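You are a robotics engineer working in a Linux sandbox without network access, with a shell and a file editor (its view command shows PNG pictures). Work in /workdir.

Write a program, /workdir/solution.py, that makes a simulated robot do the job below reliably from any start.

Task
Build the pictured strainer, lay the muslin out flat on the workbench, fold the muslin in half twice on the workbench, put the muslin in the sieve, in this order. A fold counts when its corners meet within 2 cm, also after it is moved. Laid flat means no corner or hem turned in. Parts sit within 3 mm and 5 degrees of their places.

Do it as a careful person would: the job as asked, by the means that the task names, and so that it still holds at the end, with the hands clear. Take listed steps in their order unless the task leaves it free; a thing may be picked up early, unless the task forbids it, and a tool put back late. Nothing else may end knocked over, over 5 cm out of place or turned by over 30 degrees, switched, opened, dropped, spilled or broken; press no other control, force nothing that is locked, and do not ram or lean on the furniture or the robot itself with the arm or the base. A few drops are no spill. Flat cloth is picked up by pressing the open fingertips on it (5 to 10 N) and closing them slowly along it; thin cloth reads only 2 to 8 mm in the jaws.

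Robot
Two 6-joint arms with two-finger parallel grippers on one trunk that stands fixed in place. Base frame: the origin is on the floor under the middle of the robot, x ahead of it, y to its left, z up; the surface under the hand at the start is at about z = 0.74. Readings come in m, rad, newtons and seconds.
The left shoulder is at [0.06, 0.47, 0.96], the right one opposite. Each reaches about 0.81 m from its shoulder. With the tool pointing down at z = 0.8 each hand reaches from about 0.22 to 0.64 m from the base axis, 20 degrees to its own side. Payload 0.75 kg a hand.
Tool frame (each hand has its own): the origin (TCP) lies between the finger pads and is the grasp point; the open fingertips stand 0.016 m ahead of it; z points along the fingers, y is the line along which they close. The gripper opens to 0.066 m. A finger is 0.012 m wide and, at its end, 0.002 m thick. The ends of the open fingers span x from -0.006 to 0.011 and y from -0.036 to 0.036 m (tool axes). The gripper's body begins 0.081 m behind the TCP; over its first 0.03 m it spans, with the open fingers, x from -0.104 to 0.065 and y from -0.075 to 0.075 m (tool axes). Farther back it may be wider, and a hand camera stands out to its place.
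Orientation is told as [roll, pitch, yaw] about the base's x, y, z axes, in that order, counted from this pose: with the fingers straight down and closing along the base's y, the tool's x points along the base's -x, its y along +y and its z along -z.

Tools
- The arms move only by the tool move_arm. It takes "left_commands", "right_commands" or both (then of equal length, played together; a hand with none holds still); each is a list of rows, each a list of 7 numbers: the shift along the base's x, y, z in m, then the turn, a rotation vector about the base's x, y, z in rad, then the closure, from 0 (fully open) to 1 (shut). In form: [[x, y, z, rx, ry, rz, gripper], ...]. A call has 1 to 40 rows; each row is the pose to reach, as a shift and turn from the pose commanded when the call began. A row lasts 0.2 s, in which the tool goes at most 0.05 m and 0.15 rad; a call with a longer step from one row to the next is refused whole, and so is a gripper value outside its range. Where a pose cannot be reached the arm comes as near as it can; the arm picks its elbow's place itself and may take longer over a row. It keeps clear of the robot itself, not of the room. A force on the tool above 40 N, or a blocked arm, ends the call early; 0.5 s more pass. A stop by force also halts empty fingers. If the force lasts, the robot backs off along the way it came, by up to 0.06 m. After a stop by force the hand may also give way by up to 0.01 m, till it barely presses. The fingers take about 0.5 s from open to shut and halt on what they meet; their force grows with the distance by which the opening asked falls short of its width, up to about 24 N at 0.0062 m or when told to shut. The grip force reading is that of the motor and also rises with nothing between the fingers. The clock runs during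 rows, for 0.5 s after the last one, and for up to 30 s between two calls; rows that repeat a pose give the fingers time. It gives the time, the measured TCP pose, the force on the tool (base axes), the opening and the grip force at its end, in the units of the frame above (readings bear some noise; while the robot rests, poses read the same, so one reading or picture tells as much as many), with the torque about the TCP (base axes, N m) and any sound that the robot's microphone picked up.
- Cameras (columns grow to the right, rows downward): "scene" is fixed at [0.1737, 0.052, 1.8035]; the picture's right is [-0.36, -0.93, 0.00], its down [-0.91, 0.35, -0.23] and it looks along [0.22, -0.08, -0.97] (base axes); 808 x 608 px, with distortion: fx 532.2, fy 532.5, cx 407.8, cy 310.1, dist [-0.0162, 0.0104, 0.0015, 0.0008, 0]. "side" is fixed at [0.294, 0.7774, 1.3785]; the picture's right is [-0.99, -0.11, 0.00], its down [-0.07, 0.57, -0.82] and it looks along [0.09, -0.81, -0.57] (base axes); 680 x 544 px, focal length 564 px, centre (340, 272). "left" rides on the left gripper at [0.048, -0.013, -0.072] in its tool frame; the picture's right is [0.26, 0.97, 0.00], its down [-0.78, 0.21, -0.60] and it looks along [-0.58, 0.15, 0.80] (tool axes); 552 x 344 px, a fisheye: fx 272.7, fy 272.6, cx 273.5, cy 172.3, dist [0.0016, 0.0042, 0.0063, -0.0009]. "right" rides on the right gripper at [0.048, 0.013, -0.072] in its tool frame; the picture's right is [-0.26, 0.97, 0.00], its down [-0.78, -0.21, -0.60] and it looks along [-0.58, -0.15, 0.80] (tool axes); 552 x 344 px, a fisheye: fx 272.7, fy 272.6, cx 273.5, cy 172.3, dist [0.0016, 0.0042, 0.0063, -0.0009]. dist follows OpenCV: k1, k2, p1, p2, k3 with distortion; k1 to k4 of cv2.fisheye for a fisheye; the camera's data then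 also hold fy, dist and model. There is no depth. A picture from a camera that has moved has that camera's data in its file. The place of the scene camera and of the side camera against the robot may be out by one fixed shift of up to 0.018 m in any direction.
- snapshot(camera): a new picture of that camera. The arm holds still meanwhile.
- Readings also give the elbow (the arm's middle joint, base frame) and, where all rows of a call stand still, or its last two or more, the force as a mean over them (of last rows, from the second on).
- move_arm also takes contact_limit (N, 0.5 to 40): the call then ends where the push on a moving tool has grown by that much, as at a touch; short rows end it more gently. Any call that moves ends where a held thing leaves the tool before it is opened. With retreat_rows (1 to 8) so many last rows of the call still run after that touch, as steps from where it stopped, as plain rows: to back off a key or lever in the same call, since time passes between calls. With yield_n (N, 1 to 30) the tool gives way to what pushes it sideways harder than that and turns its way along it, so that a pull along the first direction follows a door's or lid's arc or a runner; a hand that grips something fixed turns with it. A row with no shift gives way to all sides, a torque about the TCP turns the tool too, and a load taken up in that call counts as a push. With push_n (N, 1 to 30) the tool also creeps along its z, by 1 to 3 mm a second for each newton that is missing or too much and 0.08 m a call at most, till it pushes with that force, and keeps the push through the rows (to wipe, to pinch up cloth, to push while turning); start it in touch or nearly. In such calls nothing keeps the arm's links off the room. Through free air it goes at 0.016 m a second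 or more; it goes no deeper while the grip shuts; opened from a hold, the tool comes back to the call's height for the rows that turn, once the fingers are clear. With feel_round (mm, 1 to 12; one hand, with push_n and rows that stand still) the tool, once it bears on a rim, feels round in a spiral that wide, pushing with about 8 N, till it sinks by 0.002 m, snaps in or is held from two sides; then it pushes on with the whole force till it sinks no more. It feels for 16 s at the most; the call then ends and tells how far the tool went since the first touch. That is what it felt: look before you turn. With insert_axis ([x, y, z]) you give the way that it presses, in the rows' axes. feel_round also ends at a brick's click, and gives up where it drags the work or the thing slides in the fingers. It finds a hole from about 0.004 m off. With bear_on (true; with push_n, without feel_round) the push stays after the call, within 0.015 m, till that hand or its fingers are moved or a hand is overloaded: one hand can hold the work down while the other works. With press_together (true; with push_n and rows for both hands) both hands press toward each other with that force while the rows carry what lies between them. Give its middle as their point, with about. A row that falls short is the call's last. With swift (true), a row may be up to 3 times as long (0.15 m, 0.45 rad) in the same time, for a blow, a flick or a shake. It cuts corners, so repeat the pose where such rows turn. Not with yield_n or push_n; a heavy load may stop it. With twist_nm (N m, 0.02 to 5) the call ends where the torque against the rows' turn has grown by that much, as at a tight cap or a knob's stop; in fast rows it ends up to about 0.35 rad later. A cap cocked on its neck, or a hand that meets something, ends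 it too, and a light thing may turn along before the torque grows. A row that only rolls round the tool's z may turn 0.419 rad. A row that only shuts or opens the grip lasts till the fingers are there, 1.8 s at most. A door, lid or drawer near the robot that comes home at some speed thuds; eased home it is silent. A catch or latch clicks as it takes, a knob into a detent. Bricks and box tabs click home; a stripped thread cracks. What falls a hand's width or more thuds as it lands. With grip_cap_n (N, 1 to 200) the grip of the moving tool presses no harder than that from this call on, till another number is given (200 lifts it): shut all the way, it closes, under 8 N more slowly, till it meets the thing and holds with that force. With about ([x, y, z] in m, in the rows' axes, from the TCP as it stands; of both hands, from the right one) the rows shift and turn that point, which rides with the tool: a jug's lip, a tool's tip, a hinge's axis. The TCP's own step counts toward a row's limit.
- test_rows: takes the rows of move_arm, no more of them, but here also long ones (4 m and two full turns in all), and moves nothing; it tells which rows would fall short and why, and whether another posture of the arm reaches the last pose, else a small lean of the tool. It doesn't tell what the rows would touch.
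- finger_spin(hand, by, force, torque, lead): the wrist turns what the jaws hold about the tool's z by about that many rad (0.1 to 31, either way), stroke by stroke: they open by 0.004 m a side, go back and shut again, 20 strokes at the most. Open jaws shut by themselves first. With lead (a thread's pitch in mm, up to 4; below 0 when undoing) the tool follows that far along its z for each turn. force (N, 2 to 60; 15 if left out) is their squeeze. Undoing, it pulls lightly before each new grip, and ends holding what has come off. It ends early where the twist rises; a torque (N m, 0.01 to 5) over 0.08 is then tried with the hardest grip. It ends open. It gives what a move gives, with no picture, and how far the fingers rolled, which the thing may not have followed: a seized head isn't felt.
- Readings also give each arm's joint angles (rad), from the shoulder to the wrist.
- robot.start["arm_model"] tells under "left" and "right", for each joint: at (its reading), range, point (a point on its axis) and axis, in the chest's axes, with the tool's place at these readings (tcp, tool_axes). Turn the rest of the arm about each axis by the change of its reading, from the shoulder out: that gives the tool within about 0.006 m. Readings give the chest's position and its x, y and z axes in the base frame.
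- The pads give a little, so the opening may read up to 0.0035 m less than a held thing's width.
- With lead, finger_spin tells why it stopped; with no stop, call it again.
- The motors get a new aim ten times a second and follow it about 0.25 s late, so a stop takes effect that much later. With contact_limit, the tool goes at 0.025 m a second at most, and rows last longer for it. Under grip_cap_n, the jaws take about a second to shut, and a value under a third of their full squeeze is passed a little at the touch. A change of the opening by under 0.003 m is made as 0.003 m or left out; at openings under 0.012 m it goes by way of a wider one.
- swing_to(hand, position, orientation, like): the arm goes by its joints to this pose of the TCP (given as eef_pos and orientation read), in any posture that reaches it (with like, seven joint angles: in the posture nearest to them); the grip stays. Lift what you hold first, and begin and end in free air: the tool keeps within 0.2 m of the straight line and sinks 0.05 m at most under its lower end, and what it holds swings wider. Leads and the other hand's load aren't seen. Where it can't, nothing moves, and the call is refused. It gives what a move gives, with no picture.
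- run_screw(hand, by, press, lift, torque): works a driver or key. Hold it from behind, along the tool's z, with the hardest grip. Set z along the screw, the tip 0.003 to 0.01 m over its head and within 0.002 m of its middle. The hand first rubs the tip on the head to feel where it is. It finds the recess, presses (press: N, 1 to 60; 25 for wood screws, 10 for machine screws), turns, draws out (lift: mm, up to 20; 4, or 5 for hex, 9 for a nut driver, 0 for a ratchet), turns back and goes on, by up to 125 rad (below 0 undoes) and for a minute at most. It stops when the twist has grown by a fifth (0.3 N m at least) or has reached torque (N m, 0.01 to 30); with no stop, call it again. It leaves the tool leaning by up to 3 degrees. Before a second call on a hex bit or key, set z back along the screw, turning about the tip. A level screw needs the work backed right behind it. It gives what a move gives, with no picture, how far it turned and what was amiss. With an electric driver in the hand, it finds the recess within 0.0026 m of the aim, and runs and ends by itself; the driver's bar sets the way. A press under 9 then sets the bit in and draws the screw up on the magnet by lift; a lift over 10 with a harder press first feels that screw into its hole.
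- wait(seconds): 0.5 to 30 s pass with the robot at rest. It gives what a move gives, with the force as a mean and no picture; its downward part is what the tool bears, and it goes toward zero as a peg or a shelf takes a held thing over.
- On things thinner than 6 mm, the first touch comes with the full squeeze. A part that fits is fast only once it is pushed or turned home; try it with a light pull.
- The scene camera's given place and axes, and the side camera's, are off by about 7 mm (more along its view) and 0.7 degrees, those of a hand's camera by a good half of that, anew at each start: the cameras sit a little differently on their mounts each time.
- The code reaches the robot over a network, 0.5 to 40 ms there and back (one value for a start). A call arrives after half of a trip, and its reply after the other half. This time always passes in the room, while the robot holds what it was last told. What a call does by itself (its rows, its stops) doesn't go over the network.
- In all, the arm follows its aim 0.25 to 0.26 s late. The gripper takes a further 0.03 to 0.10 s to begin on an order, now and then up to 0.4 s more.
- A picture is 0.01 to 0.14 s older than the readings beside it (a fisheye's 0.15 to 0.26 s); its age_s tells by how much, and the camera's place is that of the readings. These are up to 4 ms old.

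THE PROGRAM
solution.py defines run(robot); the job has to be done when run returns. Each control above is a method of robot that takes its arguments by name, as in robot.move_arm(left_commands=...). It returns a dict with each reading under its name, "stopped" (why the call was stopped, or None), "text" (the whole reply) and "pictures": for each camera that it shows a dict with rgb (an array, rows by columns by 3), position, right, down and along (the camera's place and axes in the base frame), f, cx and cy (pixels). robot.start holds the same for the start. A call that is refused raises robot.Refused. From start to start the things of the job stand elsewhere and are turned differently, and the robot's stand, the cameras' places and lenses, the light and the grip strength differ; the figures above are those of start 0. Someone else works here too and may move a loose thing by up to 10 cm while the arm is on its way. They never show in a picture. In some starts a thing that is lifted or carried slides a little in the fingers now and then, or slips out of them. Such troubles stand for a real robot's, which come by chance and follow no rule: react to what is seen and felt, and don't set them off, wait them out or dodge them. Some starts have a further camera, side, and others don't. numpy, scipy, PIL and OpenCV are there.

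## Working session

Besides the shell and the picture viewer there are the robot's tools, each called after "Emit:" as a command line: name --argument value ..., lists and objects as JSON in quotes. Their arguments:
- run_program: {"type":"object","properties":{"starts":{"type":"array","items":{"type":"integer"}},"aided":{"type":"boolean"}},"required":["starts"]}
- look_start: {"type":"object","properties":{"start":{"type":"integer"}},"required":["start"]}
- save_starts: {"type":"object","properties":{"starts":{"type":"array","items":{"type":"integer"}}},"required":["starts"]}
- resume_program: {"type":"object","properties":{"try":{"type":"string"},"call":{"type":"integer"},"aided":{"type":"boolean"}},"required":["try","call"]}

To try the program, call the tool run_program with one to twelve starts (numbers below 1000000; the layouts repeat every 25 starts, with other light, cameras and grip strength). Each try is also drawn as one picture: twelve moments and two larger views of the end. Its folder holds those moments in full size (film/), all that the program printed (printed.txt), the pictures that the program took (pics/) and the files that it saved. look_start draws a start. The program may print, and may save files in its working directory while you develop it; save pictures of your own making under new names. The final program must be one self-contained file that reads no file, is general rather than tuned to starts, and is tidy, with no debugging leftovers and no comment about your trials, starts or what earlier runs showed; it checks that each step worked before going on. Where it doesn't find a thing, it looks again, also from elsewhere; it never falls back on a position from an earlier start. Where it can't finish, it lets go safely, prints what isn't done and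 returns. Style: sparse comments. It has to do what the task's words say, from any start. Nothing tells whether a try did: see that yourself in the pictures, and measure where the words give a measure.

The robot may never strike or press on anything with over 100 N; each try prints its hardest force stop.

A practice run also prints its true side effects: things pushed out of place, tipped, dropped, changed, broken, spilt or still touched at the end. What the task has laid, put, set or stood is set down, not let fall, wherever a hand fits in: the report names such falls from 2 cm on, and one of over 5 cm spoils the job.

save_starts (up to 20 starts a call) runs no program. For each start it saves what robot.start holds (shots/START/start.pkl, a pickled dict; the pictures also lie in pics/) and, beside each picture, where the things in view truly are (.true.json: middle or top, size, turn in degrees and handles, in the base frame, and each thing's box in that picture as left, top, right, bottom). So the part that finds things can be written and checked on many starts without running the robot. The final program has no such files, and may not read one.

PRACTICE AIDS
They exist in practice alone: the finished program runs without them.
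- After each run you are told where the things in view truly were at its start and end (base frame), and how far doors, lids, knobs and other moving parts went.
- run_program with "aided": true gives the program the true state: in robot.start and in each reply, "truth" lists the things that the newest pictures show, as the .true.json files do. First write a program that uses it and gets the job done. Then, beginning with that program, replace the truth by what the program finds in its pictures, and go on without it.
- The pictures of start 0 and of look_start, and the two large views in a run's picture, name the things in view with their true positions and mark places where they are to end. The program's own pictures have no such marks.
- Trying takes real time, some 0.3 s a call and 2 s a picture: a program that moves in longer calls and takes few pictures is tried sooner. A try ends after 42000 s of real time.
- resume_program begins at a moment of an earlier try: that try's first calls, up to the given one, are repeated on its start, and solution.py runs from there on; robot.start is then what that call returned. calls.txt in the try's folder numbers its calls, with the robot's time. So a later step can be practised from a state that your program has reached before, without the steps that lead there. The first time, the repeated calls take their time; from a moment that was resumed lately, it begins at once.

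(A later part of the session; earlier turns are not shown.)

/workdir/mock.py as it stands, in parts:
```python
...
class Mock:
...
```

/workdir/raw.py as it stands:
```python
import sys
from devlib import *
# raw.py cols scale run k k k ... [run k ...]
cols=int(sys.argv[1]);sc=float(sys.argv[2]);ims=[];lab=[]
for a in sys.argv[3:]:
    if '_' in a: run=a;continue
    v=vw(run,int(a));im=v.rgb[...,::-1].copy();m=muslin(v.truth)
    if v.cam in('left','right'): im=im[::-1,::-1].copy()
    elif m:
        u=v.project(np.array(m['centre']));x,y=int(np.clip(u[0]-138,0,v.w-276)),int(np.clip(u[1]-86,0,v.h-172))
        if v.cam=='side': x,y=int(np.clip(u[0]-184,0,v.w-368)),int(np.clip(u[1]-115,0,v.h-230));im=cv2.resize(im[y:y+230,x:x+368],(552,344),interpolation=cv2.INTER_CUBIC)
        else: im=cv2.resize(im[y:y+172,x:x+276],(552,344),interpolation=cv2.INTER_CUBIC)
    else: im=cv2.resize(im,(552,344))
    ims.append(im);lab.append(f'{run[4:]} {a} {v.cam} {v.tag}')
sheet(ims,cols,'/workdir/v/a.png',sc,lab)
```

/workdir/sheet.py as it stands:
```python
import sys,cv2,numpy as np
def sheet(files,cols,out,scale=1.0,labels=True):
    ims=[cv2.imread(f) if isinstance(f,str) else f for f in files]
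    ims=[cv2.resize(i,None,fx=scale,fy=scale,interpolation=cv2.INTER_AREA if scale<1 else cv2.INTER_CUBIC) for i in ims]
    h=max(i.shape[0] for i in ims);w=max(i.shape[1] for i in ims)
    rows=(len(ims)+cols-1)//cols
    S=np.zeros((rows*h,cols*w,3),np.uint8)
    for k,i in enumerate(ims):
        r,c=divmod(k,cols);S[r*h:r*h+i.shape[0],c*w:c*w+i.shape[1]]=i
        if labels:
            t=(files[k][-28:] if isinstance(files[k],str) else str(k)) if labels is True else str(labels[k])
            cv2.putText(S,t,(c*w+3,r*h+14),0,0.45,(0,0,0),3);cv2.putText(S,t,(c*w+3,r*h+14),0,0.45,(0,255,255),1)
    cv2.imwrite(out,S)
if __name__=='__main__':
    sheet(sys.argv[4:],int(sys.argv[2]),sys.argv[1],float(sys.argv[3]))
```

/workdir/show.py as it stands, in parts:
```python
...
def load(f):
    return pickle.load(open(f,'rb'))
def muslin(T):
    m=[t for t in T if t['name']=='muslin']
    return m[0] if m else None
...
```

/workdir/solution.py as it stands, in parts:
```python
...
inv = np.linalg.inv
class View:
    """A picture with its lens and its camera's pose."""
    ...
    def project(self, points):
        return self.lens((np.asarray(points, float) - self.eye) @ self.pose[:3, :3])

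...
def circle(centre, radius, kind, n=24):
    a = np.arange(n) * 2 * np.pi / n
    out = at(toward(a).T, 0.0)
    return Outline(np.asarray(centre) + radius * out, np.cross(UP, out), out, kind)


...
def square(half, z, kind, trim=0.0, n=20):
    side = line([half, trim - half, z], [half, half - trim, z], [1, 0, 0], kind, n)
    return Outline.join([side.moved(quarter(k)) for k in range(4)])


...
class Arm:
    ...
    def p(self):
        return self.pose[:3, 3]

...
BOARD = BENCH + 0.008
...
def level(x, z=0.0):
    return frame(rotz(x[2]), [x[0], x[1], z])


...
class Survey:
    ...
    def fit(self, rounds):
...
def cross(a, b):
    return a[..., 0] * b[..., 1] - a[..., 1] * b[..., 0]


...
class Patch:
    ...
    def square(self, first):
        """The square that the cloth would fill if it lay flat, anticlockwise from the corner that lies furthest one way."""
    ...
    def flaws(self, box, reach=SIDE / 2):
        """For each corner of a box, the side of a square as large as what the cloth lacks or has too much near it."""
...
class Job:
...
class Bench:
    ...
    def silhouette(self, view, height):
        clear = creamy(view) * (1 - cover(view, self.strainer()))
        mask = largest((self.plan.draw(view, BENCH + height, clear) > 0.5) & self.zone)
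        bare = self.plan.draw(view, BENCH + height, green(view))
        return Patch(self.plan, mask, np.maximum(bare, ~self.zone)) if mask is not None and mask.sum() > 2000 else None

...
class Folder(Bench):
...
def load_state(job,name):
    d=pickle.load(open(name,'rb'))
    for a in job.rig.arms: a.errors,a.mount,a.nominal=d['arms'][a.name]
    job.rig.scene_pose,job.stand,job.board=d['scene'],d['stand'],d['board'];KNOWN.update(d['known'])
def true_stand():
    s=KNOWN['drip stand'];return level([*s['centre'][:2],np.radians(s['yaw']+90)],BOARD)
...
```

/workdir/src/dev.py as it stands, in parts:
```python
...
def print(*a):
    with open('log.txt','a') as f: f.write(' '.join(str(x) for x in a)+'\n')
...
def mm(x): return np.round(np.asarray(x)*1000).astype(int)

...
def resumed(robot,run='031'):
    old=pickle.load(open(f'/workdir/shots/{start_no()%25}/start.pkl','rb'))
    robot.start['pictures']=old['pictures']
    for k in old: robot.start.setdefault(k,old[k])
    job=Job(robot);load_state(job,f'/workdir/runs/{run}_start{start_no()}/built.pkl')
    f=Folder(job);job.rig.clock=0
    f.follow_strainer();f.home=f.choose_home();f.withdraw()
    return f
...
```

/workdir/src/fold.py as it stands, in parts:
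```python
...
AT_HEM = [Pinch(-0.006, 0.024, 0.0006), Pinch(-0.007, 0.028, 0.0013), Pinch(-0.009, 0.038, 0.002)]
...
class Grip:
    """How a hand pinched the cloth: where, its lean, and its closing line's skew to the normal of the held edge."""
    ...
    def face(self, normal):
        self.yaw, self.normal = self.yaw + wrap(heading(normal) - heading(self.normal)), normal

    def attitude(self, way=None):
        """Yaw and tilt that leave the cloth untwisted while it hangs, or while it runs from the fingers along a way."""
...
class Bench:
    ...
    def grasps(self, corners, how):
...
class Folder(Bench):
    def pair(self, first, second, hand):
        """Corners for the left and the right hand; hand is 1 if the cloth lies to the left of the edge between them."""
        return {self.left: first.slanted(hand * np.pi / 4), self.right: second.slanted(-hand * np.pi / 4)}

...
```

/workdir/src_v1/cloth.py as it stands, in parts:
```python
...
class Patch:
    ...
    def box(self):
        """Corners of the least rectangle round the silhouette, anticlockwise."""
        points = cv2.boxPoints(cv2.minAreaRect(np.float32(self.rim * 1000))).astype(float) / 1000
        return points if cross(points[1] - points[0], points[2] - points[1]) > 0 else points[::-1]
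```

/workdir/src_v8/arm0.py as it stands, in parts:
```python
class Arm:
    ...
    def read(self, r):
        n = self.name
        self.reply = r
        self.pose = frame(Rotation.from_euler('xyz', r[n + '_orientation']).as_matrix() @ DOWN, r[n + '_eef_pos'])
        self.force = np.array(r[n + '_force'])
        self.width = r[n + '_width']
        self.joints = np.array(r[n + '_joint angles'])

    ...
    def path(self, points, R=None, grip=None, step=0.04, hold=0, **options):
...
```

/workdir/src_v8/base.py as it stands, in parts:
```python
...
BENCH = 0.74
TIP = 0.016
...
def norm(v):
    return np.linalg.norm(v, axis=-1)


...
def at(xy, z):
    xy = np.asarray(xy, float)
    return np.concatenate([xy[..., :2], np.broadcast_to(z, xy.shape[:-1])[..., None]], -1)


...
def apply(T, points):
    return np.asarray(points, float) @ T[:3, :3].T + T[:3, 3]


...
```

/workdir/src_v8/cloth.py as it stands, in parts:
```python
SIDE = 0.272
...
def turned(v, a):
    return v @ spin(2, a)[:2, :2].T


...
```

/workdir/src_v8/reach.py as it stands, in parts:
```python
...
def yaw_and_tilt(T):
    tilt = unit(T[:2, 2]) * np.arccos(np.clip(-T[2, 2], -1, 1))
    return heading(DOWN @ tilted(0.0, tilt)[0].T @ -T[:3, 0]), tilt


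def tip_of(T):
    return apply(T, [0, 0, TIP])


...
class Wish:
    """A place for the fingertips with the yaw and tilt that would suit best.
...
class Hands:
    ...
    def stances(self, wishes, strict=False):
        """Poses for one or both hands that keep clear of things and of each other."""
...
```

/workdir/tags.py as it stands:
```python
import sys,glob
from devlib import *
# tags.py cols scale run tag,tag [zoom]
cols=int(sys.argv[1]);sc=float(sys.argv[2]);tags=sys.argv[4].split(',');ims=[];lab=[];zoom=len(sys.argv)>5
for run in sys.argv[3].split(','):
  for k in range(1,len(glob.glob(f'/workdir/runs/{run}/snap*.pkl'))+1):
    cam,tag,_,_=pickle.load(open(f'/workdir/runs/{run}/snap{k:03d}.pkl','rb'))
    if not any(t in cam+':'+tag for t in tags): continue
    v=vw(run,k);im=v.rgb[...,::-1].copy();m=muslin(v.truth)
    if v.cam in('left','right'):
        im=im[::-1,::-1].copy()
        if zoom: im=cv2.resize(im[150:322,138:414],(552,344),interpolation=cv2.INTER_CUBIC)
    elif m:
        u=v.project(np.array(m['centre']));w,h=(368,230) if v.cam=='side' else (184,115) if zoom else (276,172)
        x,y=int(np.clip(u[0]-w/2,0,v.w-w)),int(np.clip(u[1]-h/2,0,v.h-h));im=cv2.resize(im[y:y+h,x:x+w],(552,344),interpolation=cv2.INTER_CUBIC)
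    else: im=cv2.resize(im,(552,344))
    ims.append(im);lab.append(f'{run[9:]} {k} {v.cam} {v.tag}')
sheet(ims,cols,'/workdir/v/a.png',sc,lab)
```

View /workdir/v/a.png

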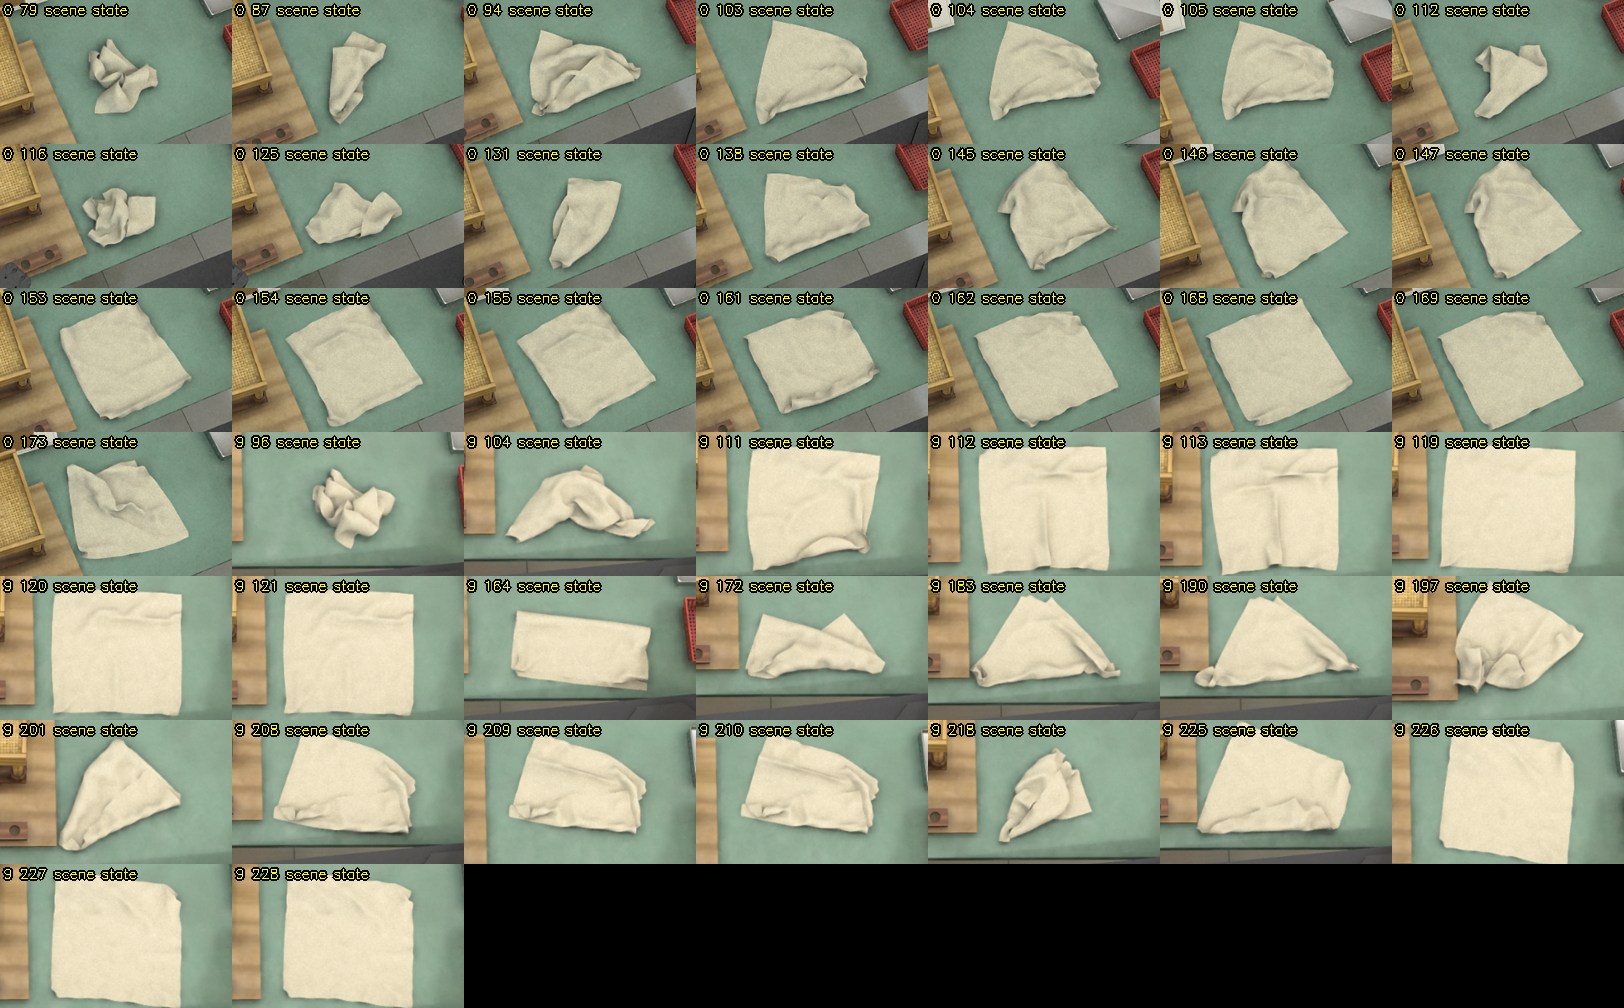

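```bash
cd /workdir; for s in 0 1 9; do echo == $s; grep -B7 "SLIP" runs/048_start$s/log.txt | grep -v "^--\|slide\|SHORT" | cut -c1-110 | sed 's/  */ /g' | tr '\n' ';' | sed 's/SLIP;/SLIP\n/g'; done
```

```text
== 0
strainer 0.71 [53 52] -4;state 238 0.26 # 79; spread 0; pinch H0 l2.2 t30 s7 r2.2 t33 s5 # 85; hang [235 206] f 7 3; STOP 269.6 lead<draw<lay<spread<flatten in row 9 (left hand): the held thing left th; SLIP
state 378 0.63 71/28z1 119/219z4 52/88z2 0/10z5 at [150 6] # 104;state 394 0.66 70/31z1 115/214z6 40/77z1 0/11z4 at [161 1] # 105; spread 3; pinch T0 l1.8 t30 s108 r1.4 t13 s-5 # 111; SLIP
 pinch H1 r1.8 t50 s5 # 123; hang [132 227] f 18 1;state 505 0.29 # 125; spread 6; STOP 516.0 stroke<pinch<take<take_edge< in row 7 (right hand): the held thing left t; pinch T0 l1.8 t68 s68 r1.8 t23 s-5 # 130; STOP 528.6 lead<hoist<lay<spread<flatte in row 18 (left hand): the held thing left t; SLIP
== 1
 spread 1; STOP 392.5 stroke<pinch<take<take_edge< in row 7 (right hand): the held thing left t; pinch T0 l1.7 t26 s108 r2.0 t21 s-5 # 114; hang [257 240] f 16 5; STOP 411.1 lead<draw<lay<spread<flatten in row 11 (right hand): the held thing left ; SLIP
 hang [238 218] f 10 0;state 458 0.48 # 123; spread 3; pinch T0 l1.7 t25 s5 r7.9 t18 s-5 # 128; STOP 477.1 lead<hoist<lay<spread<flatte in row 16 (right hand): the held thing left ; SLIP
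state 493 0.25 # 129; spread 4; pinch T0 r2.6 t37 s-0 # 132;state 524 0.35 # 133; spread 5; pinch H0 l2.0 t15 s-3 r1.7 t17 s5 # 138; STOP 537.0 lead<hoist<lay<spread<flatte in row 12 (left hand): the held thing left t; SLIP
== 9
 pinch B0 r1.3 t53 s0 # 157; lifted r 0.17 left 1.0 [ 1 29 8 11]; STOP 558.7 stroke<pinch<take<take_stack in row 5 (right hand): the force on the tool; STOP 559.8 stroke<pinch<take<take_stack in row 3 (right hand): the force on the tool; STOP 560.9 stroke<pinch<take<take_stack in row 3 (right hand): the force on the tool; pinch B0 r1.7 t55 s0 # 161; lifted r 0.22 left 1.0 [ 1 20 8 11];SLIP
state 694 0.48 # 190; spread 3; pinch T0 l1.9 t57 s68 r2.1 t38 s-5 # 195; hang [250 193] f 11 5; STOP 726.6 lead<draw<lay<spread<flatten in row 17 (right hand): the held thing left ; SLIP
```

```bash
cd /workdir; python3 raw.py 6 .5 048_start1 108 109 110 111 112 113 114 115 && cp v/a.png v/b.png; python3 tags.py 6 .5 048_start0 side:hang
```

```text
Traceback (most recent call last):
  File "/workdir/tags.py", line 18, in <module>
    sheet(ims,cols,'/workdir/v/a.png',sc,lab)
    ~~~~~^^^^^^^^^^^^^^^^^^^^^^^^^^^^^^^^^^^^
  File "/workdir/sheet.py", line 5, in sheet
    h=max(i.shape[0] for i in ims);w=max(i.shape[1] for i in ims)
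ValueError: max() iterable argument is empty
```

View /workdir/v/a.png

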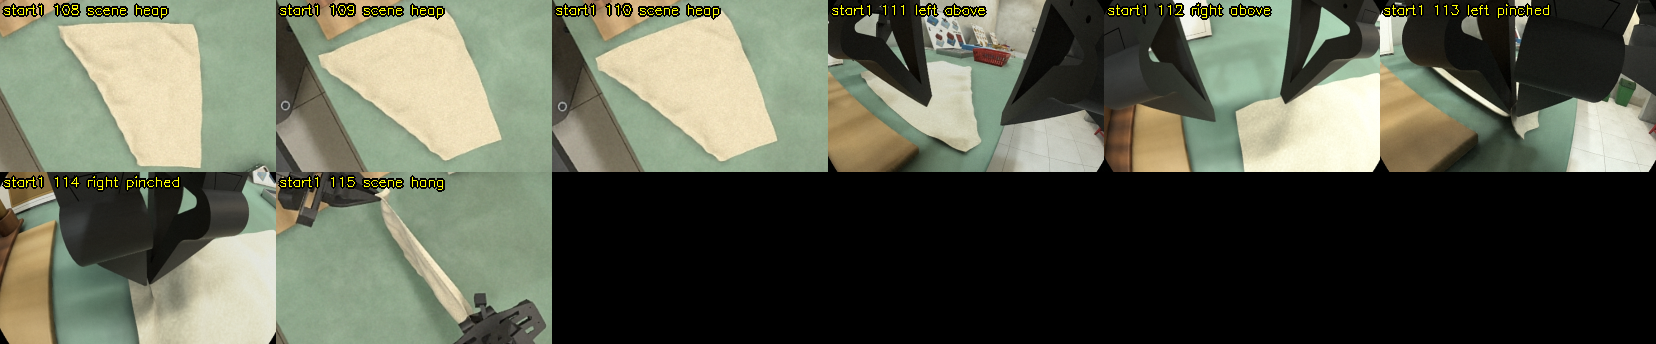

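```bash
cd /workdir; cat > t48.py <<'E'
import glob,pickle,re,numpy as np
from devlib import *
for s in (0,1,3,4,7,9,10):
    run=f'048_start{s}';txt=open(f'runs/{run}/log.txt').read().split('\n')
    ev=[];kind=None
    for i,l in enumerate(txt):
        if 'spread' in l and 'STOP' not in l and 'SHORT' not in l: kind='S%d'%(int(l.split()[1])%5)
        if 'relay' in l: kind='R'
        if l.startswith('state'): kind='F'
        if l.strip().startswith('pinch'): pin=l.split('#')[0][8:];n=int(l.split('#')[1])
        if l.strip().startswith('hang') and kind and kind[0]=='S':
            nxt=[m for m in txt[i+1:] if 'SLIP' in m or m.startswith('state')][0]
            cam,tag,d,T=pickle.load(open(f'runs/{run}/snap{n+1:03d}.pkl','rb'))
            st=d['state'];a,b=[apply(st[k]['pose'],[0,0,TIP]) for k in('left','right')]
            c=np.array(muslin(T)['own_corners']);i0,i1=[int(np.argmin(norm(c-p))) for p in(a,b)]
            cmd=.246 if kind=='S0' else .2355
            print(s,kind,'lag',round((cmd-norm(a-b))*1000),'tips',round(norm(c[i0]-a)*1000),round(norm(c[i1]-b)*1000),['same','adj','diag','adj'][(i1-i0)%4],round(norm(c[i0]-c[i1])*1000),nxt.split('#')[0][:15])
E
python3 t48.py
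```

```text
0 S0 lag 15 tips 13 36 adj 245   SLIP
0 S1 lag 0 tips 28 23 diag 239 state 322 0.47 
0 S2 lag 1 tips 24 25 diag 225 state 364 0.62 
0 S0 lag 6 tips 93 45 diag 156 state 505 0.29 
0 S2 lag 0 tips 14 83 diag 246 state 570 0.53 
0 S3 lag 4 tips 12 24 adj 248 state 608 0.61 
1 S0 lag -22 tips 16 109 diag 348 state 328 0.59 
1 S1 lag 8 tips 26 16 adj 251   SLIP
1 S2 lag -13 tips 13 95 diag 204 state 458 0.48 
1 S1 lag -20 tips 16 34 diag 248 state 597 0.33 
1 S2 lag -20 tips 29 24 diag 280 state 636 0.36 
1 S3 lag -11 tips 22 44 adj 217 state 673 0.79 
1 S0 lag -27 tips 34 18 diag 244 state 765 0.44 
1 S1 lag 20 tips 29 24 adj 213 state 820 0.68 
3 S0 lag 18 tips 15 8 adj 245 state 301 0.69 
3 S1 lag 15 tips 27 18 adj 240 state 377 0.97 
4 S0 lag 17 tips 14 12 adj 244 state 271 0.79 
7 S0 lag 22 tips 6 23 adj 217 state 285 0.88 
9 S0 lag -2 tips 22 47 diag 298 state 307 0.34 
9 S1 lag 26 tips 36 28 adj 243 state 345 0.8 4
9 S0 lag -1 tips 17 95 adj 240 state 609 0.36 
9 S1 lag -5 tips 27 38 diag 271 state 660 0.47 
9 S2 lag 2 tips 61 18 diag 291 state 694 0.48 
9 S3 lag 27 tips 55 45 adj 232   SLIP
9 S0 lag 3 tips 24 68 adj 238 state 792 0.62 
9 S1 lag -1 tips 23 25 diag 276 state 895 0.28 
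9 S2 lag 5 tips 20 75 adj 200 state 935 0.7 6
10 S0 lag -2 tips 15 19 adj 257 state 272 0.98 
10 S0 lag -1 tips 14 22 adj 259 state 441 0.98 
10 S2 lag 39 tips 92 91 diag 147 state 725 0.27 
10 S3 lag 10 tips 38 18 adj 230 state 769 0.74 
```

```bash
cd /workdir; cat mock3.py | cut -c1-220; cat m3.sh; cat mock3_all.py | cut -c1-220
```

```text
# kinematic test of the cloth pipeline on all layouts with synthetic silhouettes
import sys,os,pickle,glob,json,time,numpy as np
src=open('/workdir/mock.py').read();P=print
exec(open('/workdir/solution.py').read().replace('def run(robot)','def run_(robot)'))
exec(src[src.index('class Mock'):src.index('robot=Mock()')])
os.makedirs('/tmp/mock_start0',exist_ok=True);os.chdir('/tmp/mock_start0')
for name in [k for k in list(globals()) if k.startswith('dev_')]: globals()[name]=lambda *a,**k:None
Rig.look=lambda *a,**k:None
Bench.close_up=lambda *a,**k:None
def poly(f,pts):
    m=np.zeros(f.plan.shape,np.uint8);cv2.fillPoly(m,[np.int32(f.plan.cell(f.home+np.array(pts)@[-f.leftward,f.ahead]))],1);return Patch(f.plan,m>0,1.0-m)
def rect(f,a,b): return poly(f,[[0,0],[a,0],[a,b],[0,b]])
REC=[]
_send=Rig.play
def play(self,plans,*a,**k):
    fr=sys._getframe(1)
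    while fr.f_code.co_name in('move','go','travel','lead'): fr=fr.f_back
    who=fr.f_code.co_name+('<'+fr.f_back.f_code.co_name if fr.f_code.co_name in('visit','draw','hoist') else '')
    N=len(next(iter(plans.values())));out={}
    for i in range(N):
        Ts=[plans[x][i] if x in plans else x.pose for x in self.arms];g=hand_gaps(Ts[0][None],Ts[1][None])[0,0]
        if g<.004: out['gap']=min(out.get('gap',(9,)),(round(g*1000),i,N))
        for x,T in zip(self.arms,Ts):
            if x not in plans: continue
            X,_,Z=apply(T,HAND_CORNERS[8:]).T;q=x.ik(T)
            for key,v in (('obs',gap_to(T,OBS)),('stand',np.maximum(X-.147,Z-.89).min()),('bench',Z.min()-BENCH+.004)):
                if v<0: out[x.name[0]+key]=min(out.get(x.name[0]+key,(9,)),(round(v*1000),i,N))
            for j in np.flatnonzero((q<LOW-.02)|(q>HIGH+.03)): out[x.name[0]+'q%d'%j]=(i,N)
            if i and abs(wrap(q[3]-x.ik(plans[x][i-1])[3],np.pi))>.6: out[x.name[0]+'sing']=(i,N)
    if out: REC.append(who+' '+' '.join(k+str(v).replace(' ','') for k,v in out.items()))
    return _send(self,plans,*a,**k)
def stage(name,fn):
    REC.clear()
    try: fn();r=''
    except (Failure,Slip) as e:
        import traceback;r=repr(e)[:7]+'@'+traceback.extract_tb(e.__traceback__)[-2].name
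    if r or REC: P(f'\n  {name}:{r}',' | '.join(REC),end='')
for n in map(int,sys.argv[1:]):
    robot=Mock();job=Job(robot);T={t['name']:t for t in json.load(open(f'/workdir/shots/{n}/pics/000_scene.true.json'))['things']};S=T['drip stand']
    job.stand=level([*S['centre'][:2],wrap(np.radians(S['yaw']),np.pi/2)],BOARD);job.board=job.stand@BOARD_FROM_STAND;job.rig.scene_pose=View(robot.start['pictures']['scene']).pose
    job.stand=job.stand@level([*eval(os.environ.get("SH","0,0")),0]);Rig.play=_send;job.park();f=Folder(job);OBS=f.hands.obstacles;Rig.play=play;t0=time.time()
    P(n,mm(f.local(f.home)),end='');flat_=rect(f,SIDE,SIDE);box=flat_.square(f.leftward-f.ahead);Bench.silhouette=lambda *a:flat_
    def fs():
        if sys._getframe(1).f_code.co_name=='make_room': P(' room',end='');job.stand=job.stand@level([.045,.045,0]);f.hands.obstacles=f.obstacles()
    f.follow_strainer=fs;OBS=OBS[OBS[:,2]>BENCH+.1];f.make_room();OBS=f.hands.obstacles
    flat_=rect(f,SIDE,SIDE);box=flat_.square(f.leftward-f.ahead);f.withdraw()
    exec(open('/workdir/mock3_stages.py').read())
    P(f' t{time.time()-t0:.0f}')
#!/bin/bash
cd /workdir; timeout 550 python3 mock3.py $(seq 0 12) > /tmp/a.txt 2>&1 & timeout 550 python3 mock3.py $(seq 13 24) > /tmp/b.txt 2>&1; wait; cat /tmp/a.txt /tmp/b.txt | tr -s ' ' | cut -c1-${W:-250}
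for name,fl in (('A',[0,0,0,.05]),('B',[0,.05,0,0]),('Aaway',[.05,0,0,.05]),('Baway',[.05,.05,0,0])):
    stage(name,lambda:(f.relay(flat_,box,np.array(fl)),f.put_down()))
for k in range(4): stage(f's{k}',lambda:(f.smooth({f.right if k else f.left:flat_.tips(box)[k]}),f.withdraw()))
stage('drag',lambda:(f.bring_home(flat_,box-0.03*f.ahead),f.drag(f.home+[.12,-.08],f.home+[.015,-.015]),f.withdraw()))
stage('f1',lambda:(f.first_fold(flat_,box),f.withdraw()))
stage('f2',lambda:(f.second_fold(rect(f,SIDE,SIDE/2)),f.withdraw()))
stage('carry',lambda:(f.carry(rect(f,SIDE/2,SIDE/2)),f.withdraw()))
```

```bash
cd /workdir; cp -r src src_v9; cp mock3_stages.py mock3_stages_old.py; cat mock3_stages.py | cut -c1-250; cat > mock3_stages.py <<'E'
first,length=f.home+0.02*f.ahead-0.012*f.leftward,SIDE-.018
for hand in (1,-1):
    tips=flat_.tips(box);cs=f.pair(tips[0],tips[hand],hand)
    try: g=f.grasps(cs,AT_HEM[0])
    except Failure: P(' nopinch',hand,end='');continue
    for arm,(T,e) in g.items(): f.grips[arm]=Grip(arm,T,tip_of(T)[:2],e[:2],turned(cs[arm].inward,cs[arm].slant));f.grips[arm].face(hand*f.ahead)
    pl={f.left:at(first+length*f.ahead,BENCH+length+.025),f.right:at(first+length*f.ahead-.19*f.leftward,BENCH+length+.025)}
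    st=f.hands.stances({a:Wish(p,*f.grips[a].attitude()) for a,p in pl.items()})
    P(' |',mm(norm(pl[f.left][:2]-f.left.shoulder[:2])),'short',mm(norm(tip_of(st[f.left])-pl[f.left])),'skew',round(np.degrees(f.grips[f.left].skew)),'dev',*[(round(float(yaw_and_tilt(st[a])[0]-f.grips[a].attitude()[0]),1),round(float(norm(yaw_and_tilt(st[a])[1]-f.grips[a].attitude()[1])),1)) for a in st],end='')
E
./m3.sh
```

```text
true_corners=lambda f:np.zeros((4,3));side=lambda *a:0
DEV['wipe']=1
ALL=os.environ.get('ALL')
for hand in (1,-1) if ALL else ():
    stage(f'lay{hand}',lambda:(f.take_edge(f.edge_from_home(flat_,box,hand)),f.lay(.246),f.put_down()))
stage('iron',lambda:(f.iron(box),f.slide([f.home+[.12,-.08],f.home+[.015,-.015]],.013)))
tri=poly(f,[[0,0],[.13,.04],[.26,0],[.13,.19]]);f.see=lambda *a:tri
for t in (1,2,4) if ALL else (): stage(f'spread{t}',lambda:(f.spread(t),f.put_down()))
def allows(arm,poses):
    return all(tip_of(T)[0]+T[0,1]*.03>.238-.1*max(0,T[2,0]) for T in poses[1:3])
job.rig.allows=allows;f.see_brink=lambda w:(np.array([f.BRINK,w]),.022);print=lambda *a:P(*a,end='') if 'stance' in a[0] else 0
flat_.align=lambda b,*a:b;flat_.flaws=lambda *a:np.zeros(4);first=f.leftward-f.ahead
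def att(tag):
    def show(f,*a):
        if os.environ.get('ATT'): P(' '+tag,*[np.round([yaw_and_tilt(x.pose)[0],*yaw_and_tilt(x.pose)[1]],1) for x in f.rig.arms],end='')
    return show
if ALL: stage('f1',lambda:f.first_fold(f.edge_from_home(flat_,box,1),box))
dev_hang=att('hang');dev_held=att('held');dev_pinch=att('pinch')
stage('f2',lambda:f.second_fold(rect(f,SIDE,SIDE/2)))
dev_hang=dev_held=dev_pinch=lambda *a:0
stage('carry',lambda:(f.scoop(rect(f,SIDE/2,SIDE/2).quad(first)),f.carry(),f.withdraw()))
0 [-208 -166] room | 784 short 4 skew -5 dev (0.0, 0.9) (0.0, 0.0) | 784 short 4 skew 79 dev (0.0, 0.7) (0.0, 0.0) t0
1 [-216 -142] room | 832 short 26 skew 12 dev (0.0, 1.3) (0.0, 0.0) | 832 short 26 skew 108 dev (7.4, 1.1) (0.0, 0.0) t0
2 [-216 -238] | 724 short 3 skew -5 dev (0.0, 0.8) (0.0, 0.2) | 724 short 4 skew 5 dev (0.0, 0.6) (0.0, 0.8) t0
3 [-216 -142] room | 823 short 18 skew 1 dev (0.0, 1.1) (-0.0, 0.1) | 823 short 17 skew 108 dev (7.4, 1.1) (0.0, 0.2) t0
4 [-188 -182] | 752 short 4 skew -5 dev (0.0, 0.9) (0.0, 0.2) | 752 short 4 skew -7 dev (0.0, 0.9) (0.0, 0.4) t0
5 [-192 -182] | 713 short 4 skew -5 dev (0.0, 0.8) (0.0, 0.2) | 713 short 4 skew 5 dev (0.0, 0.6) (0.0, 0.7) t0
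6 [-216 -142] room | 793 short 4 skew 1 dev (0.0, 0.9) (0.0, 0.0) | 793 short 4 skew 108 dev (7.3, 0.8) (0.0, 0.0) t0
7 [-212 -154] room | 785 short 4 skew -5 dev (-0.0, 0.9) (0.0, 0.0) | 785 short 4 skew 108 dev (7.3, 0.8) (0.0, 0.1) t0
8 [-212 -158] room | 785 short 4 skew -5 dev (0.0, 1.0) (0.0, 0.0) | 785 short 4 skew 74 dev (0.0, 0.8) (0.0, 0.0) t0
9 [-212 -142] room | 805 short 4 skew -5 dev (0.0, 1.1) (0.0, 0.2) | 805 short 4 skew 91 dev (0.0, 1.1) (0.0, 0.0) t1
10 [-188 -182] | 752 short 4 skew -5 dev (0.0, 0.9) (0.0, 0.1) | 752 short 4 skew -12 dev (0.0, 0.9) (0.0, 0.2) t0
11 [-192 -206] | 724 short 3 skew -5 dev (0.0, 0.8) (0.0, 0.2) | 724 short 3 skew 5 dev (-0.0, 0.6) (0.0, 0.7) t0
12 [-216 -142] room | 796 short 4 skew -5 dev (0.0, 1.1) (0.0, 0.0) | 796 short 5 skew 108 dev (7.4, 1.0) (0.0, 0.0) t0
13 [-188 -182] | 733 short 4 skew -5 dev (-0.0, 0.8) (0.0, 0.2) | 733 short 4 skew -7 dev (0.0, 0.8) (-0.0, 0.4) t0
14 [-208 -202] | 707 short 2 skew -5 dev (0.0, 0.7) (0.0, 0.2) | 707 short 4 skew 5 dev (0.0, 0.6) (0.0, 0.7) t0
15 [-216 -142] room | 807 short 4 skew 7 dev (0.0, 1.1) (0.0, 0.0) | 807 short 5 skew 108 dev (7.3, 1.1) (0.0, 0.1) t0
16 [-212 -206] | 694 short 3 skew -5 dev (-0.0, 0.7) (0.0, 0.2) | 694 short 3 skew 5 dev (0.0, 0.5) (0.0, 0.7) t0
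17 [-188 -182] | 750 short 4 skew -5 dev (-0.0, 0.9) (0.0, 0.3) | 750 short 4 skew -18 dev (0.0, 1.1) (-0.0, 0.6) t0
18 [-188 -182] room | 778 short 4 skew -5 dev (-0.0, 0.9) (0.0, 0.0) | 778 short 4 skew 68 dev (0.0, 0.8) (0.0, 0.1) t0
19 [-200 -174] room | 784 short 4 skew -5 dev (-0.0, 0.9) (0.0, 0.0) | 784 short 4 skew 108 dev (7.4, 0.8) (0.0, 0.0) t0
20 [-196 -182] | 700 short 3 skew -5 dev (0.0, 0.7) (0.0, 0.1) | 700 short 3 skew 5 dev (0.0, 0.5) (0.0, 0.8) t0
21 [-192 -202] | 757 short 4 skew -5 dev (0.0, 0.8) (0.0, 0.1) | 757 short 4 skew -18 dev (0.0, 0.9) (0.0, 0.1) t0
22 [-212 -154] room | 784 short 4 skew -5 dev (0.0, 1.0) (0.0, 0.0) nopinch -1 t0
23 [-204 -186] | 734 short 4 skew -5 dev (0.0, 0.8) (0.0, 0.4) | 734 short 4 skew -7 dev (0.0, 0.8) (0.0, 0.6) t0
24 [-192 -182] room | 777 short 3 skew -5 dev (-0.0, 0.9) (0.0, 0.0) | 777 short 3 skew -18 dev (0.0, 1.1) (0.0, 0.1) t0
```

```bash
cd /workdir; sed -n 1,60p devlib.py | cut -c1-200; ls runs | sed 's/_start.*//' | sort -u | tail -28 | tr '\n' ' '; ls runs/*/built.pkl | tr '\n' ' ' | sed 's/runs\///g; s/\/built.pkl//g'
```

```text
import sys,pickle,glob,json,cv2,numpy as np
from show import *
np.set_printoptions(linewidth=200,suppress=True,precision=4)
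for _f in ('edges','arm','reach','parts','calib','cloth','job'): exec(open(f'/workdir/src/{_f}.py').read())
def truth0(s):
    return json.load(open(f'/workdir/shots/{s%25}/pics/000_scene.true.json'))['things']
def named(T): return {t['name']:t for t in T[::-1]}
def overlay(v,items,scale=2,box=None):
    im=cv2.resize(v.rgb[...,::-1],None,fx=scale,fy=scale,interpolation=cv2.INTER_CUBIC)
    for px,col in items:
        for p in px:
            if np.all(np.abs(p)<3000): cv2.circle(im,(int((p[0]+.5)*scale*8-4),int((p[1]+.5)*scale*8-4)),8,col,-1,cv2.LINE_AA,3)
    if box is not None:
        x0,y0,x1,y1=[int(b*scale) for b in box];im=im[max(y0,0):y1,max(x0,0):x1]
    return im
def vw(run,k):
    cam,tag,pic,T=load(f'/workdir/runs/{run}/snap{k:03d}.pkl');v=View(pic);v.pose=pic.get('pose',v.pose);v.truth=T;v.state=pic.get('state');v.cam=cam;v.tag=tag
    return v
def gauge(st,T=None):
    s=named(T or []).get('drip stand',st['known']['drip stand']) if T is not None else st['known']['drip stand']
    return st['stand']@inv(level([*s['centre'][:2],np.radians(s['yaw']+90)],BOARD))
029 030 031 032 033 034 035 036 037 038 039 040 041 042 043 044 045 046 047 048 049 050 051 052 053 054 055 056 010_start0 010_start3 011_start0 011_start3 017_start0 017_start1 017_start2 017_start3 018_start1 018_start10 018_start14 018_start16 018_start4 018_start6 018_start8 018_start9 022_start11 022_start13 022_start16 022_start21 022_start24 022_start4 022_start5 022_start8 025_start0 025_start10 025_start11 025_start2 028_start1 028_start10 028_start12 028_start3 028_start4 028_start6 028_start7 028_start8 029_start1 029_start13 029_start15 029_start17 029_start18 029_start3 029_start4 029_start9 030_start13 030_start15 030_start17 030_start18 030_start19 030_start4 031_start0 031_start1 031_start14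 031_start2 031_start20 031_start4 031_start5 031_start7 046_start0 046_start1 046_start10 046_start2 046_start9 048_start0 048_start1 048_start10 048_start3 048_start4 048_start7 048_start9 
```

```bash
cd /workdir; cat > flib.py <<'E'
# offline Folder from a run's built.pkl
import sys,os,pickle,glob,json,numpy as np
P=print
from sheet import sheet
_src=open('/workdir/mock.py').read()
exec(open('/workdir/solution.py').read().replace('def run(robot)','def run_(robot)'))
exec(_src[_src.index('class Mock'):_src.index('robot=Mock()')])
print=P
def folder(run):
    job=Job(Mock());load_state(job,f'/workdir/runs/{run}/built.pkl');f=Folder(job);f.G=job.stand@inv(true_stand());return f
def snaps(run,tags):
    for n in sorted(glob.glob(f'/workdir/runs/{run}/snap*.pkl')):
        cam,tag,pic,T=pickle.load(open(n,'rb'))
        if any(t in cam+':'+tag for t in tags):
            v=View(pic);v.pose=pic.get('pose',v.pose);v.truth={t['name']:t for t in T[::-1]};v.number=int(n[-7:-4]);v.tag=tag;v.cam=cam;v.state=pic.get('state');yield v
def tc(f,v):
    m=np.array(v.truth['muslin']['own_corners']);c=apply(f.G,m);c[:,2]=m[:,2];return c
def sync(f,v):
    s=v.truth.get('drip stand') or v.truth.get('sieve')
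    if s and 'centre' in s: f.job.stand=f.G@level([*s['centre'][:2],np.radians(s['yaw']+90)],BOARD)
E
cat > t49.py <<'E'
from flib import *
rows=[];ims=[]
for run in [os.path.basename(os.path.dirname(p)) for p in sorted(glob.glob('runs/04[68]*/built.pkl')+glob.glob('runs/031*/built.pkl'))]:
    f=folder(run)
    for v in snaps(run,['scene:state']):
        if 'muslin' not in v.truth or v.truth['muslin']['lies_open']<.9: continue
        sync(f,v);p=f.silhouette(v,.003);box=p.square(f.leftward-f.ahead);fl=p.flaws(box);c=tc(f,v)
        for k,t in enumerate(p.tips(box)):
            q=c[np.argmin(norm(c[:,:2]-box[k]))]
            depth=(q[:2]-t.p)@t.inward
            # local sharpness
            i=np.argmin(norm(p.rim-t.p));L=[]
            for s in(-1,1):
                pts=p.rim[(i+s*np.arange(18,50))%len(p.rim)];fit=cv2.fitLine(np.float32(pts*1000),cv2.DIST_L2,0,.01,.01).ravel();L.append((fit[2:]/1000,fit[:2]))
            (a,d),(b,e)=L;x=a+d*cross(b-a,e)/cross(d,e)
            rows.append((depth*1000,fl[k]*1000,(t.p-box[k])@t.inward*1000,(t.p-x)@t.inward*1000,(q[2]-BENCH)*1000,k))
            u=v.project(at(box[k]+.015*t.inward,BENCH));im=cv2.resize(cv2.getRectSubPix(v.rgb,(40,40),tuple(map(float,u))),(160,160),interpolation=cv2.INTER_CUBIC)[...,::-1].copy()
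            w=(v.project(q)-u)*4+80;cv2.circle(im,(int(w[0]),int(w[1])),2,(0,0,255),-1);ims.append(im)
rows=np.array(rows);o=np.argsort(-rows[:,2]);print(len(rows));o=[i for i in o if rows[i,1]<24][:55]
sheet([ims[i] for i in o],11,'/workdir/v/a.png',.95,['f%.0f b%.0f l%.0f z%.0f'%tuple(rows[i,1:5]) for i in o])
np.save('corners.npy',rows)
E
python3 t49.py
```

```text
Traceback (most recent call last):
  File "/workdir/t49.py", line 4, in <module>
    f=folder(run)
  File "/workdir/flib.py", line 10, in folder
    job=Job(Mock());load_state(job,f'/workdir/runs/{run}/built.pkl');f=Folder(job);f.G=job.stand@inv(true_stand());return f
            ~~~~^^
  File "<string>", line 4, in __init__
NameError: name 'n' is not defined. Did you mean: 'np'?
```

View /workdir/v/a.png

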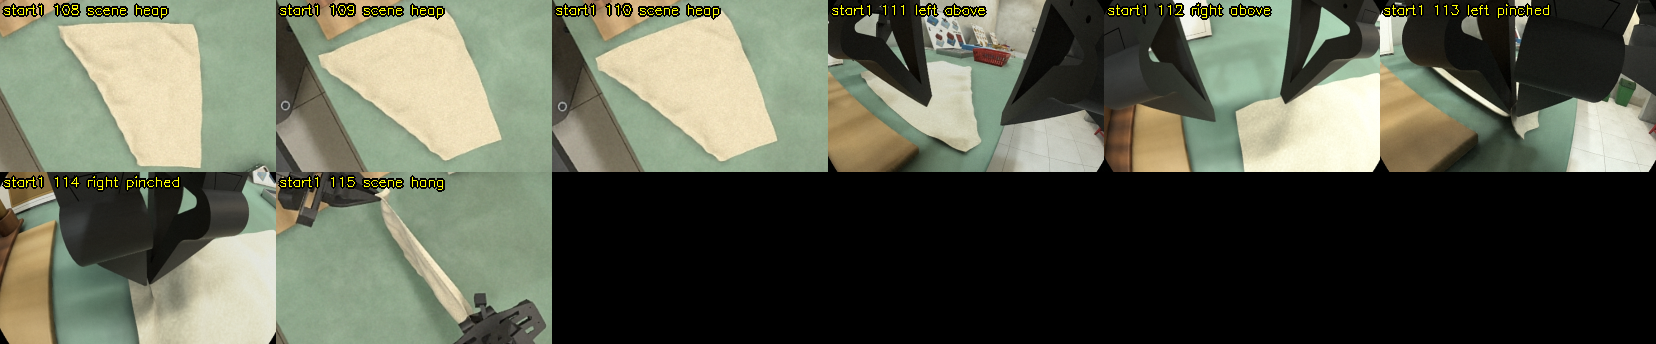

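```bash
cd /workdir; sed -i 's/^def folder(run):/def folder(run):\n    global n;n=int(run.split("start")[1])%25/' flib.py; python3 t49.py
```

```text
212
```

View /workdir/v/a.png

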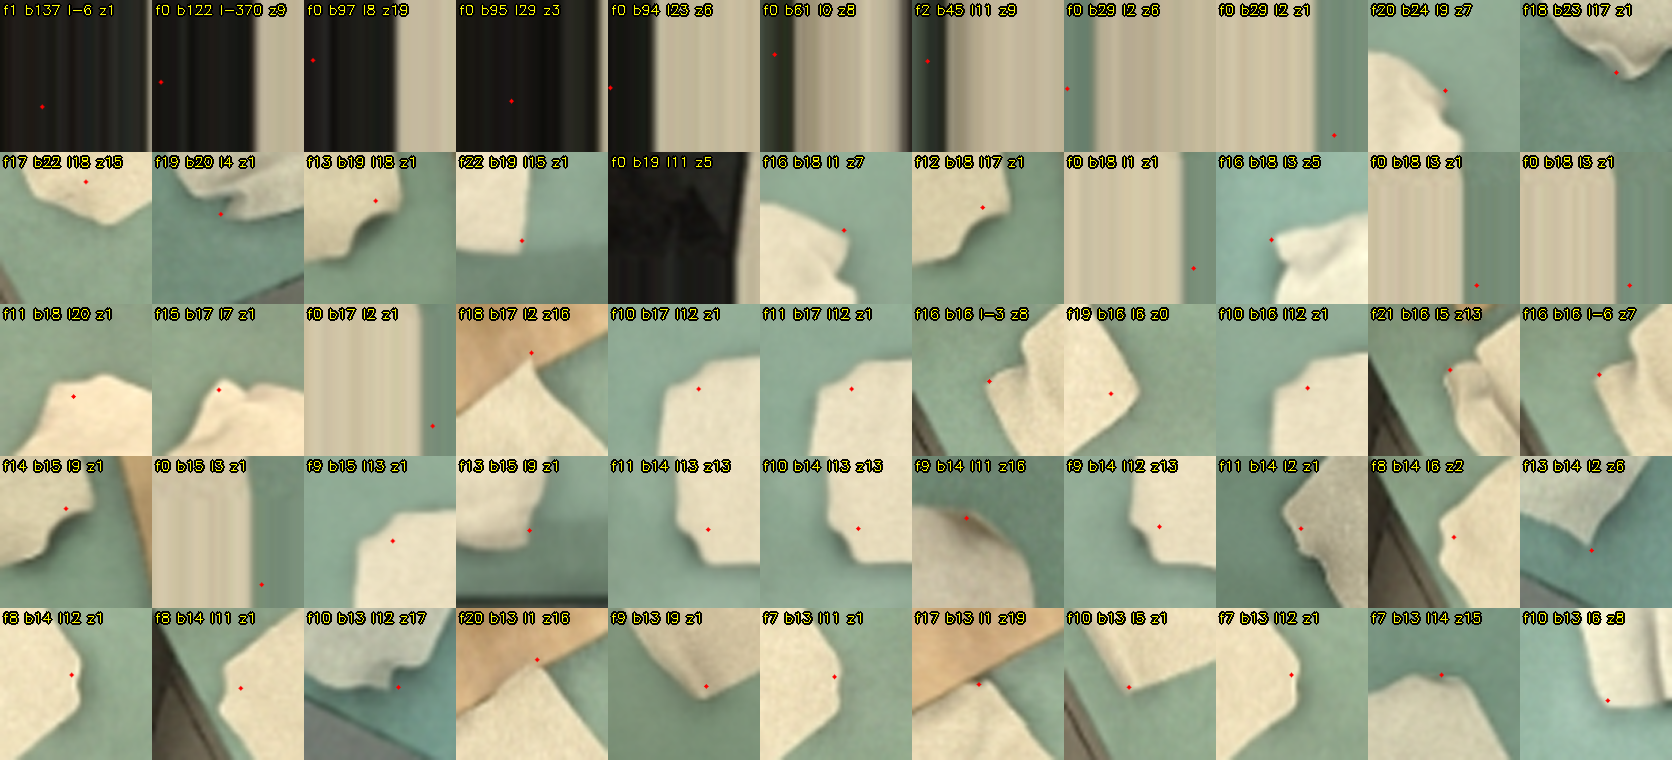

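```bash
cd /workdir; grep -H "RAW1" runs/048*/log.txt | sed 's/runs.048_start//; s/.log.txt//' | tr -s ' '; for r in 055 056; do grep -h "FOLD\|HELD\|UP\|DOWN\|END\|land\|stub\|scooped\|pinch B" runs/${r}_*/log.txt | tr -s ' ' | cut -c1-140; done; python3 tags.py 5 .6 056_start3 right:land,released,fold2,laid,end,left:pinched z 2>/dev/null || ls -d runs/056*
```

```text
10:RAW1 314 L [3 4] R [-17 19] z [ 1 3 11 4] # 108
10:RAW1 486 L [-2 -2] R [-3 15] z [ 1 6 11 2] # 163
10:RAW1 825 L [ 1 -9] R [ 8 12] z [1 2 2 1] # 258
3:RAW1 436 L [-2 0] R [3 4] z [12 15 3 1] # 123
4:RAW1 317 L [-14 -11] R [6 3] z [ 7 17 10 1] # 114
7:RAW1 358 L [ 2 -21] R [1 7] z [ 1 14 7 1] # 111
9:RAW1 490 L [ 0 11] R [19 3] z [ 8 11 3 1] # 139
9:RAW1 1003 L [ 19 -11] R [-5 1] z [ 4 13 16 1] # 242
FOLD1 475 L [-3 -2] R [4 3] z [11 13 2 1] # 2
 pinch B0 r2.1 t57 s0 # 5
 stub [-4 -1]
 land [0 3]
 land [0 5]
 land [0 4]
HELD2 490 [18 -1] [-3 0] [ 7 -28] [ 4 -41] z [ 9 10 46 26] gap 42 47 # 11
FOLD2 494 [15 0] [ 0 -1] [ 7 19] [6 4] z [ 5 6 8 15] gap 21 21 # 13
 scooped 2.8 [-24 3 15] [-14 9 23] [-23 3 2] [-25 1 -3] # 21
UP 537 [-74 0] [ 55 -36] [ 67 -23] [ 62 -35] z [166 385 395 397] gap 71 242 # 22
DOWN 544 [256 62] [-63 179] [-57 177] [-67 176] z [113 157 182 169] gap 189 198 # 25
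END 549 [ -9 -131] [-67 181] [-68 199] [-75 182] z [112 144 152 147] gap 210 214 # 26
FOLD1 475 L [-3 -2] R [4 3] z [11 13 2 1] # 2
 pinch B0 r2.1 t55 s0 # 5
 stub [-3 -1]
 land [0 3]
 land [0 4]
 land [ 0 11]
HELD2 489 [18 9] [-3 -1] [ 11 -61] [ -1 -51] z [ 9 10 34 32] gap 62 67 # 12
FOLD2 493 [18 9] [-2 0] [2 2] [ -4 -13] z [10 11 17 9] gap 16 18 # 14
 scooped 3.2 [-12 5 19] [-6 15 30] [-8 15 24] [-8 10 18] # 20
UP 520 [-15 -33] [1 8] [ 5 11] [ 0 -4] z [388 391 393 392] gap 16 16 # 21
DOWN 527 [208 237] [0 0] [ 4 -2] [-5 -5] z [175 182 187 172] gap 9 18 # 24
END 533 [-73 79] [-2 -1] [1 0] [ -2 -19] z [148 149 156 154] gap 19 20 # 25
```

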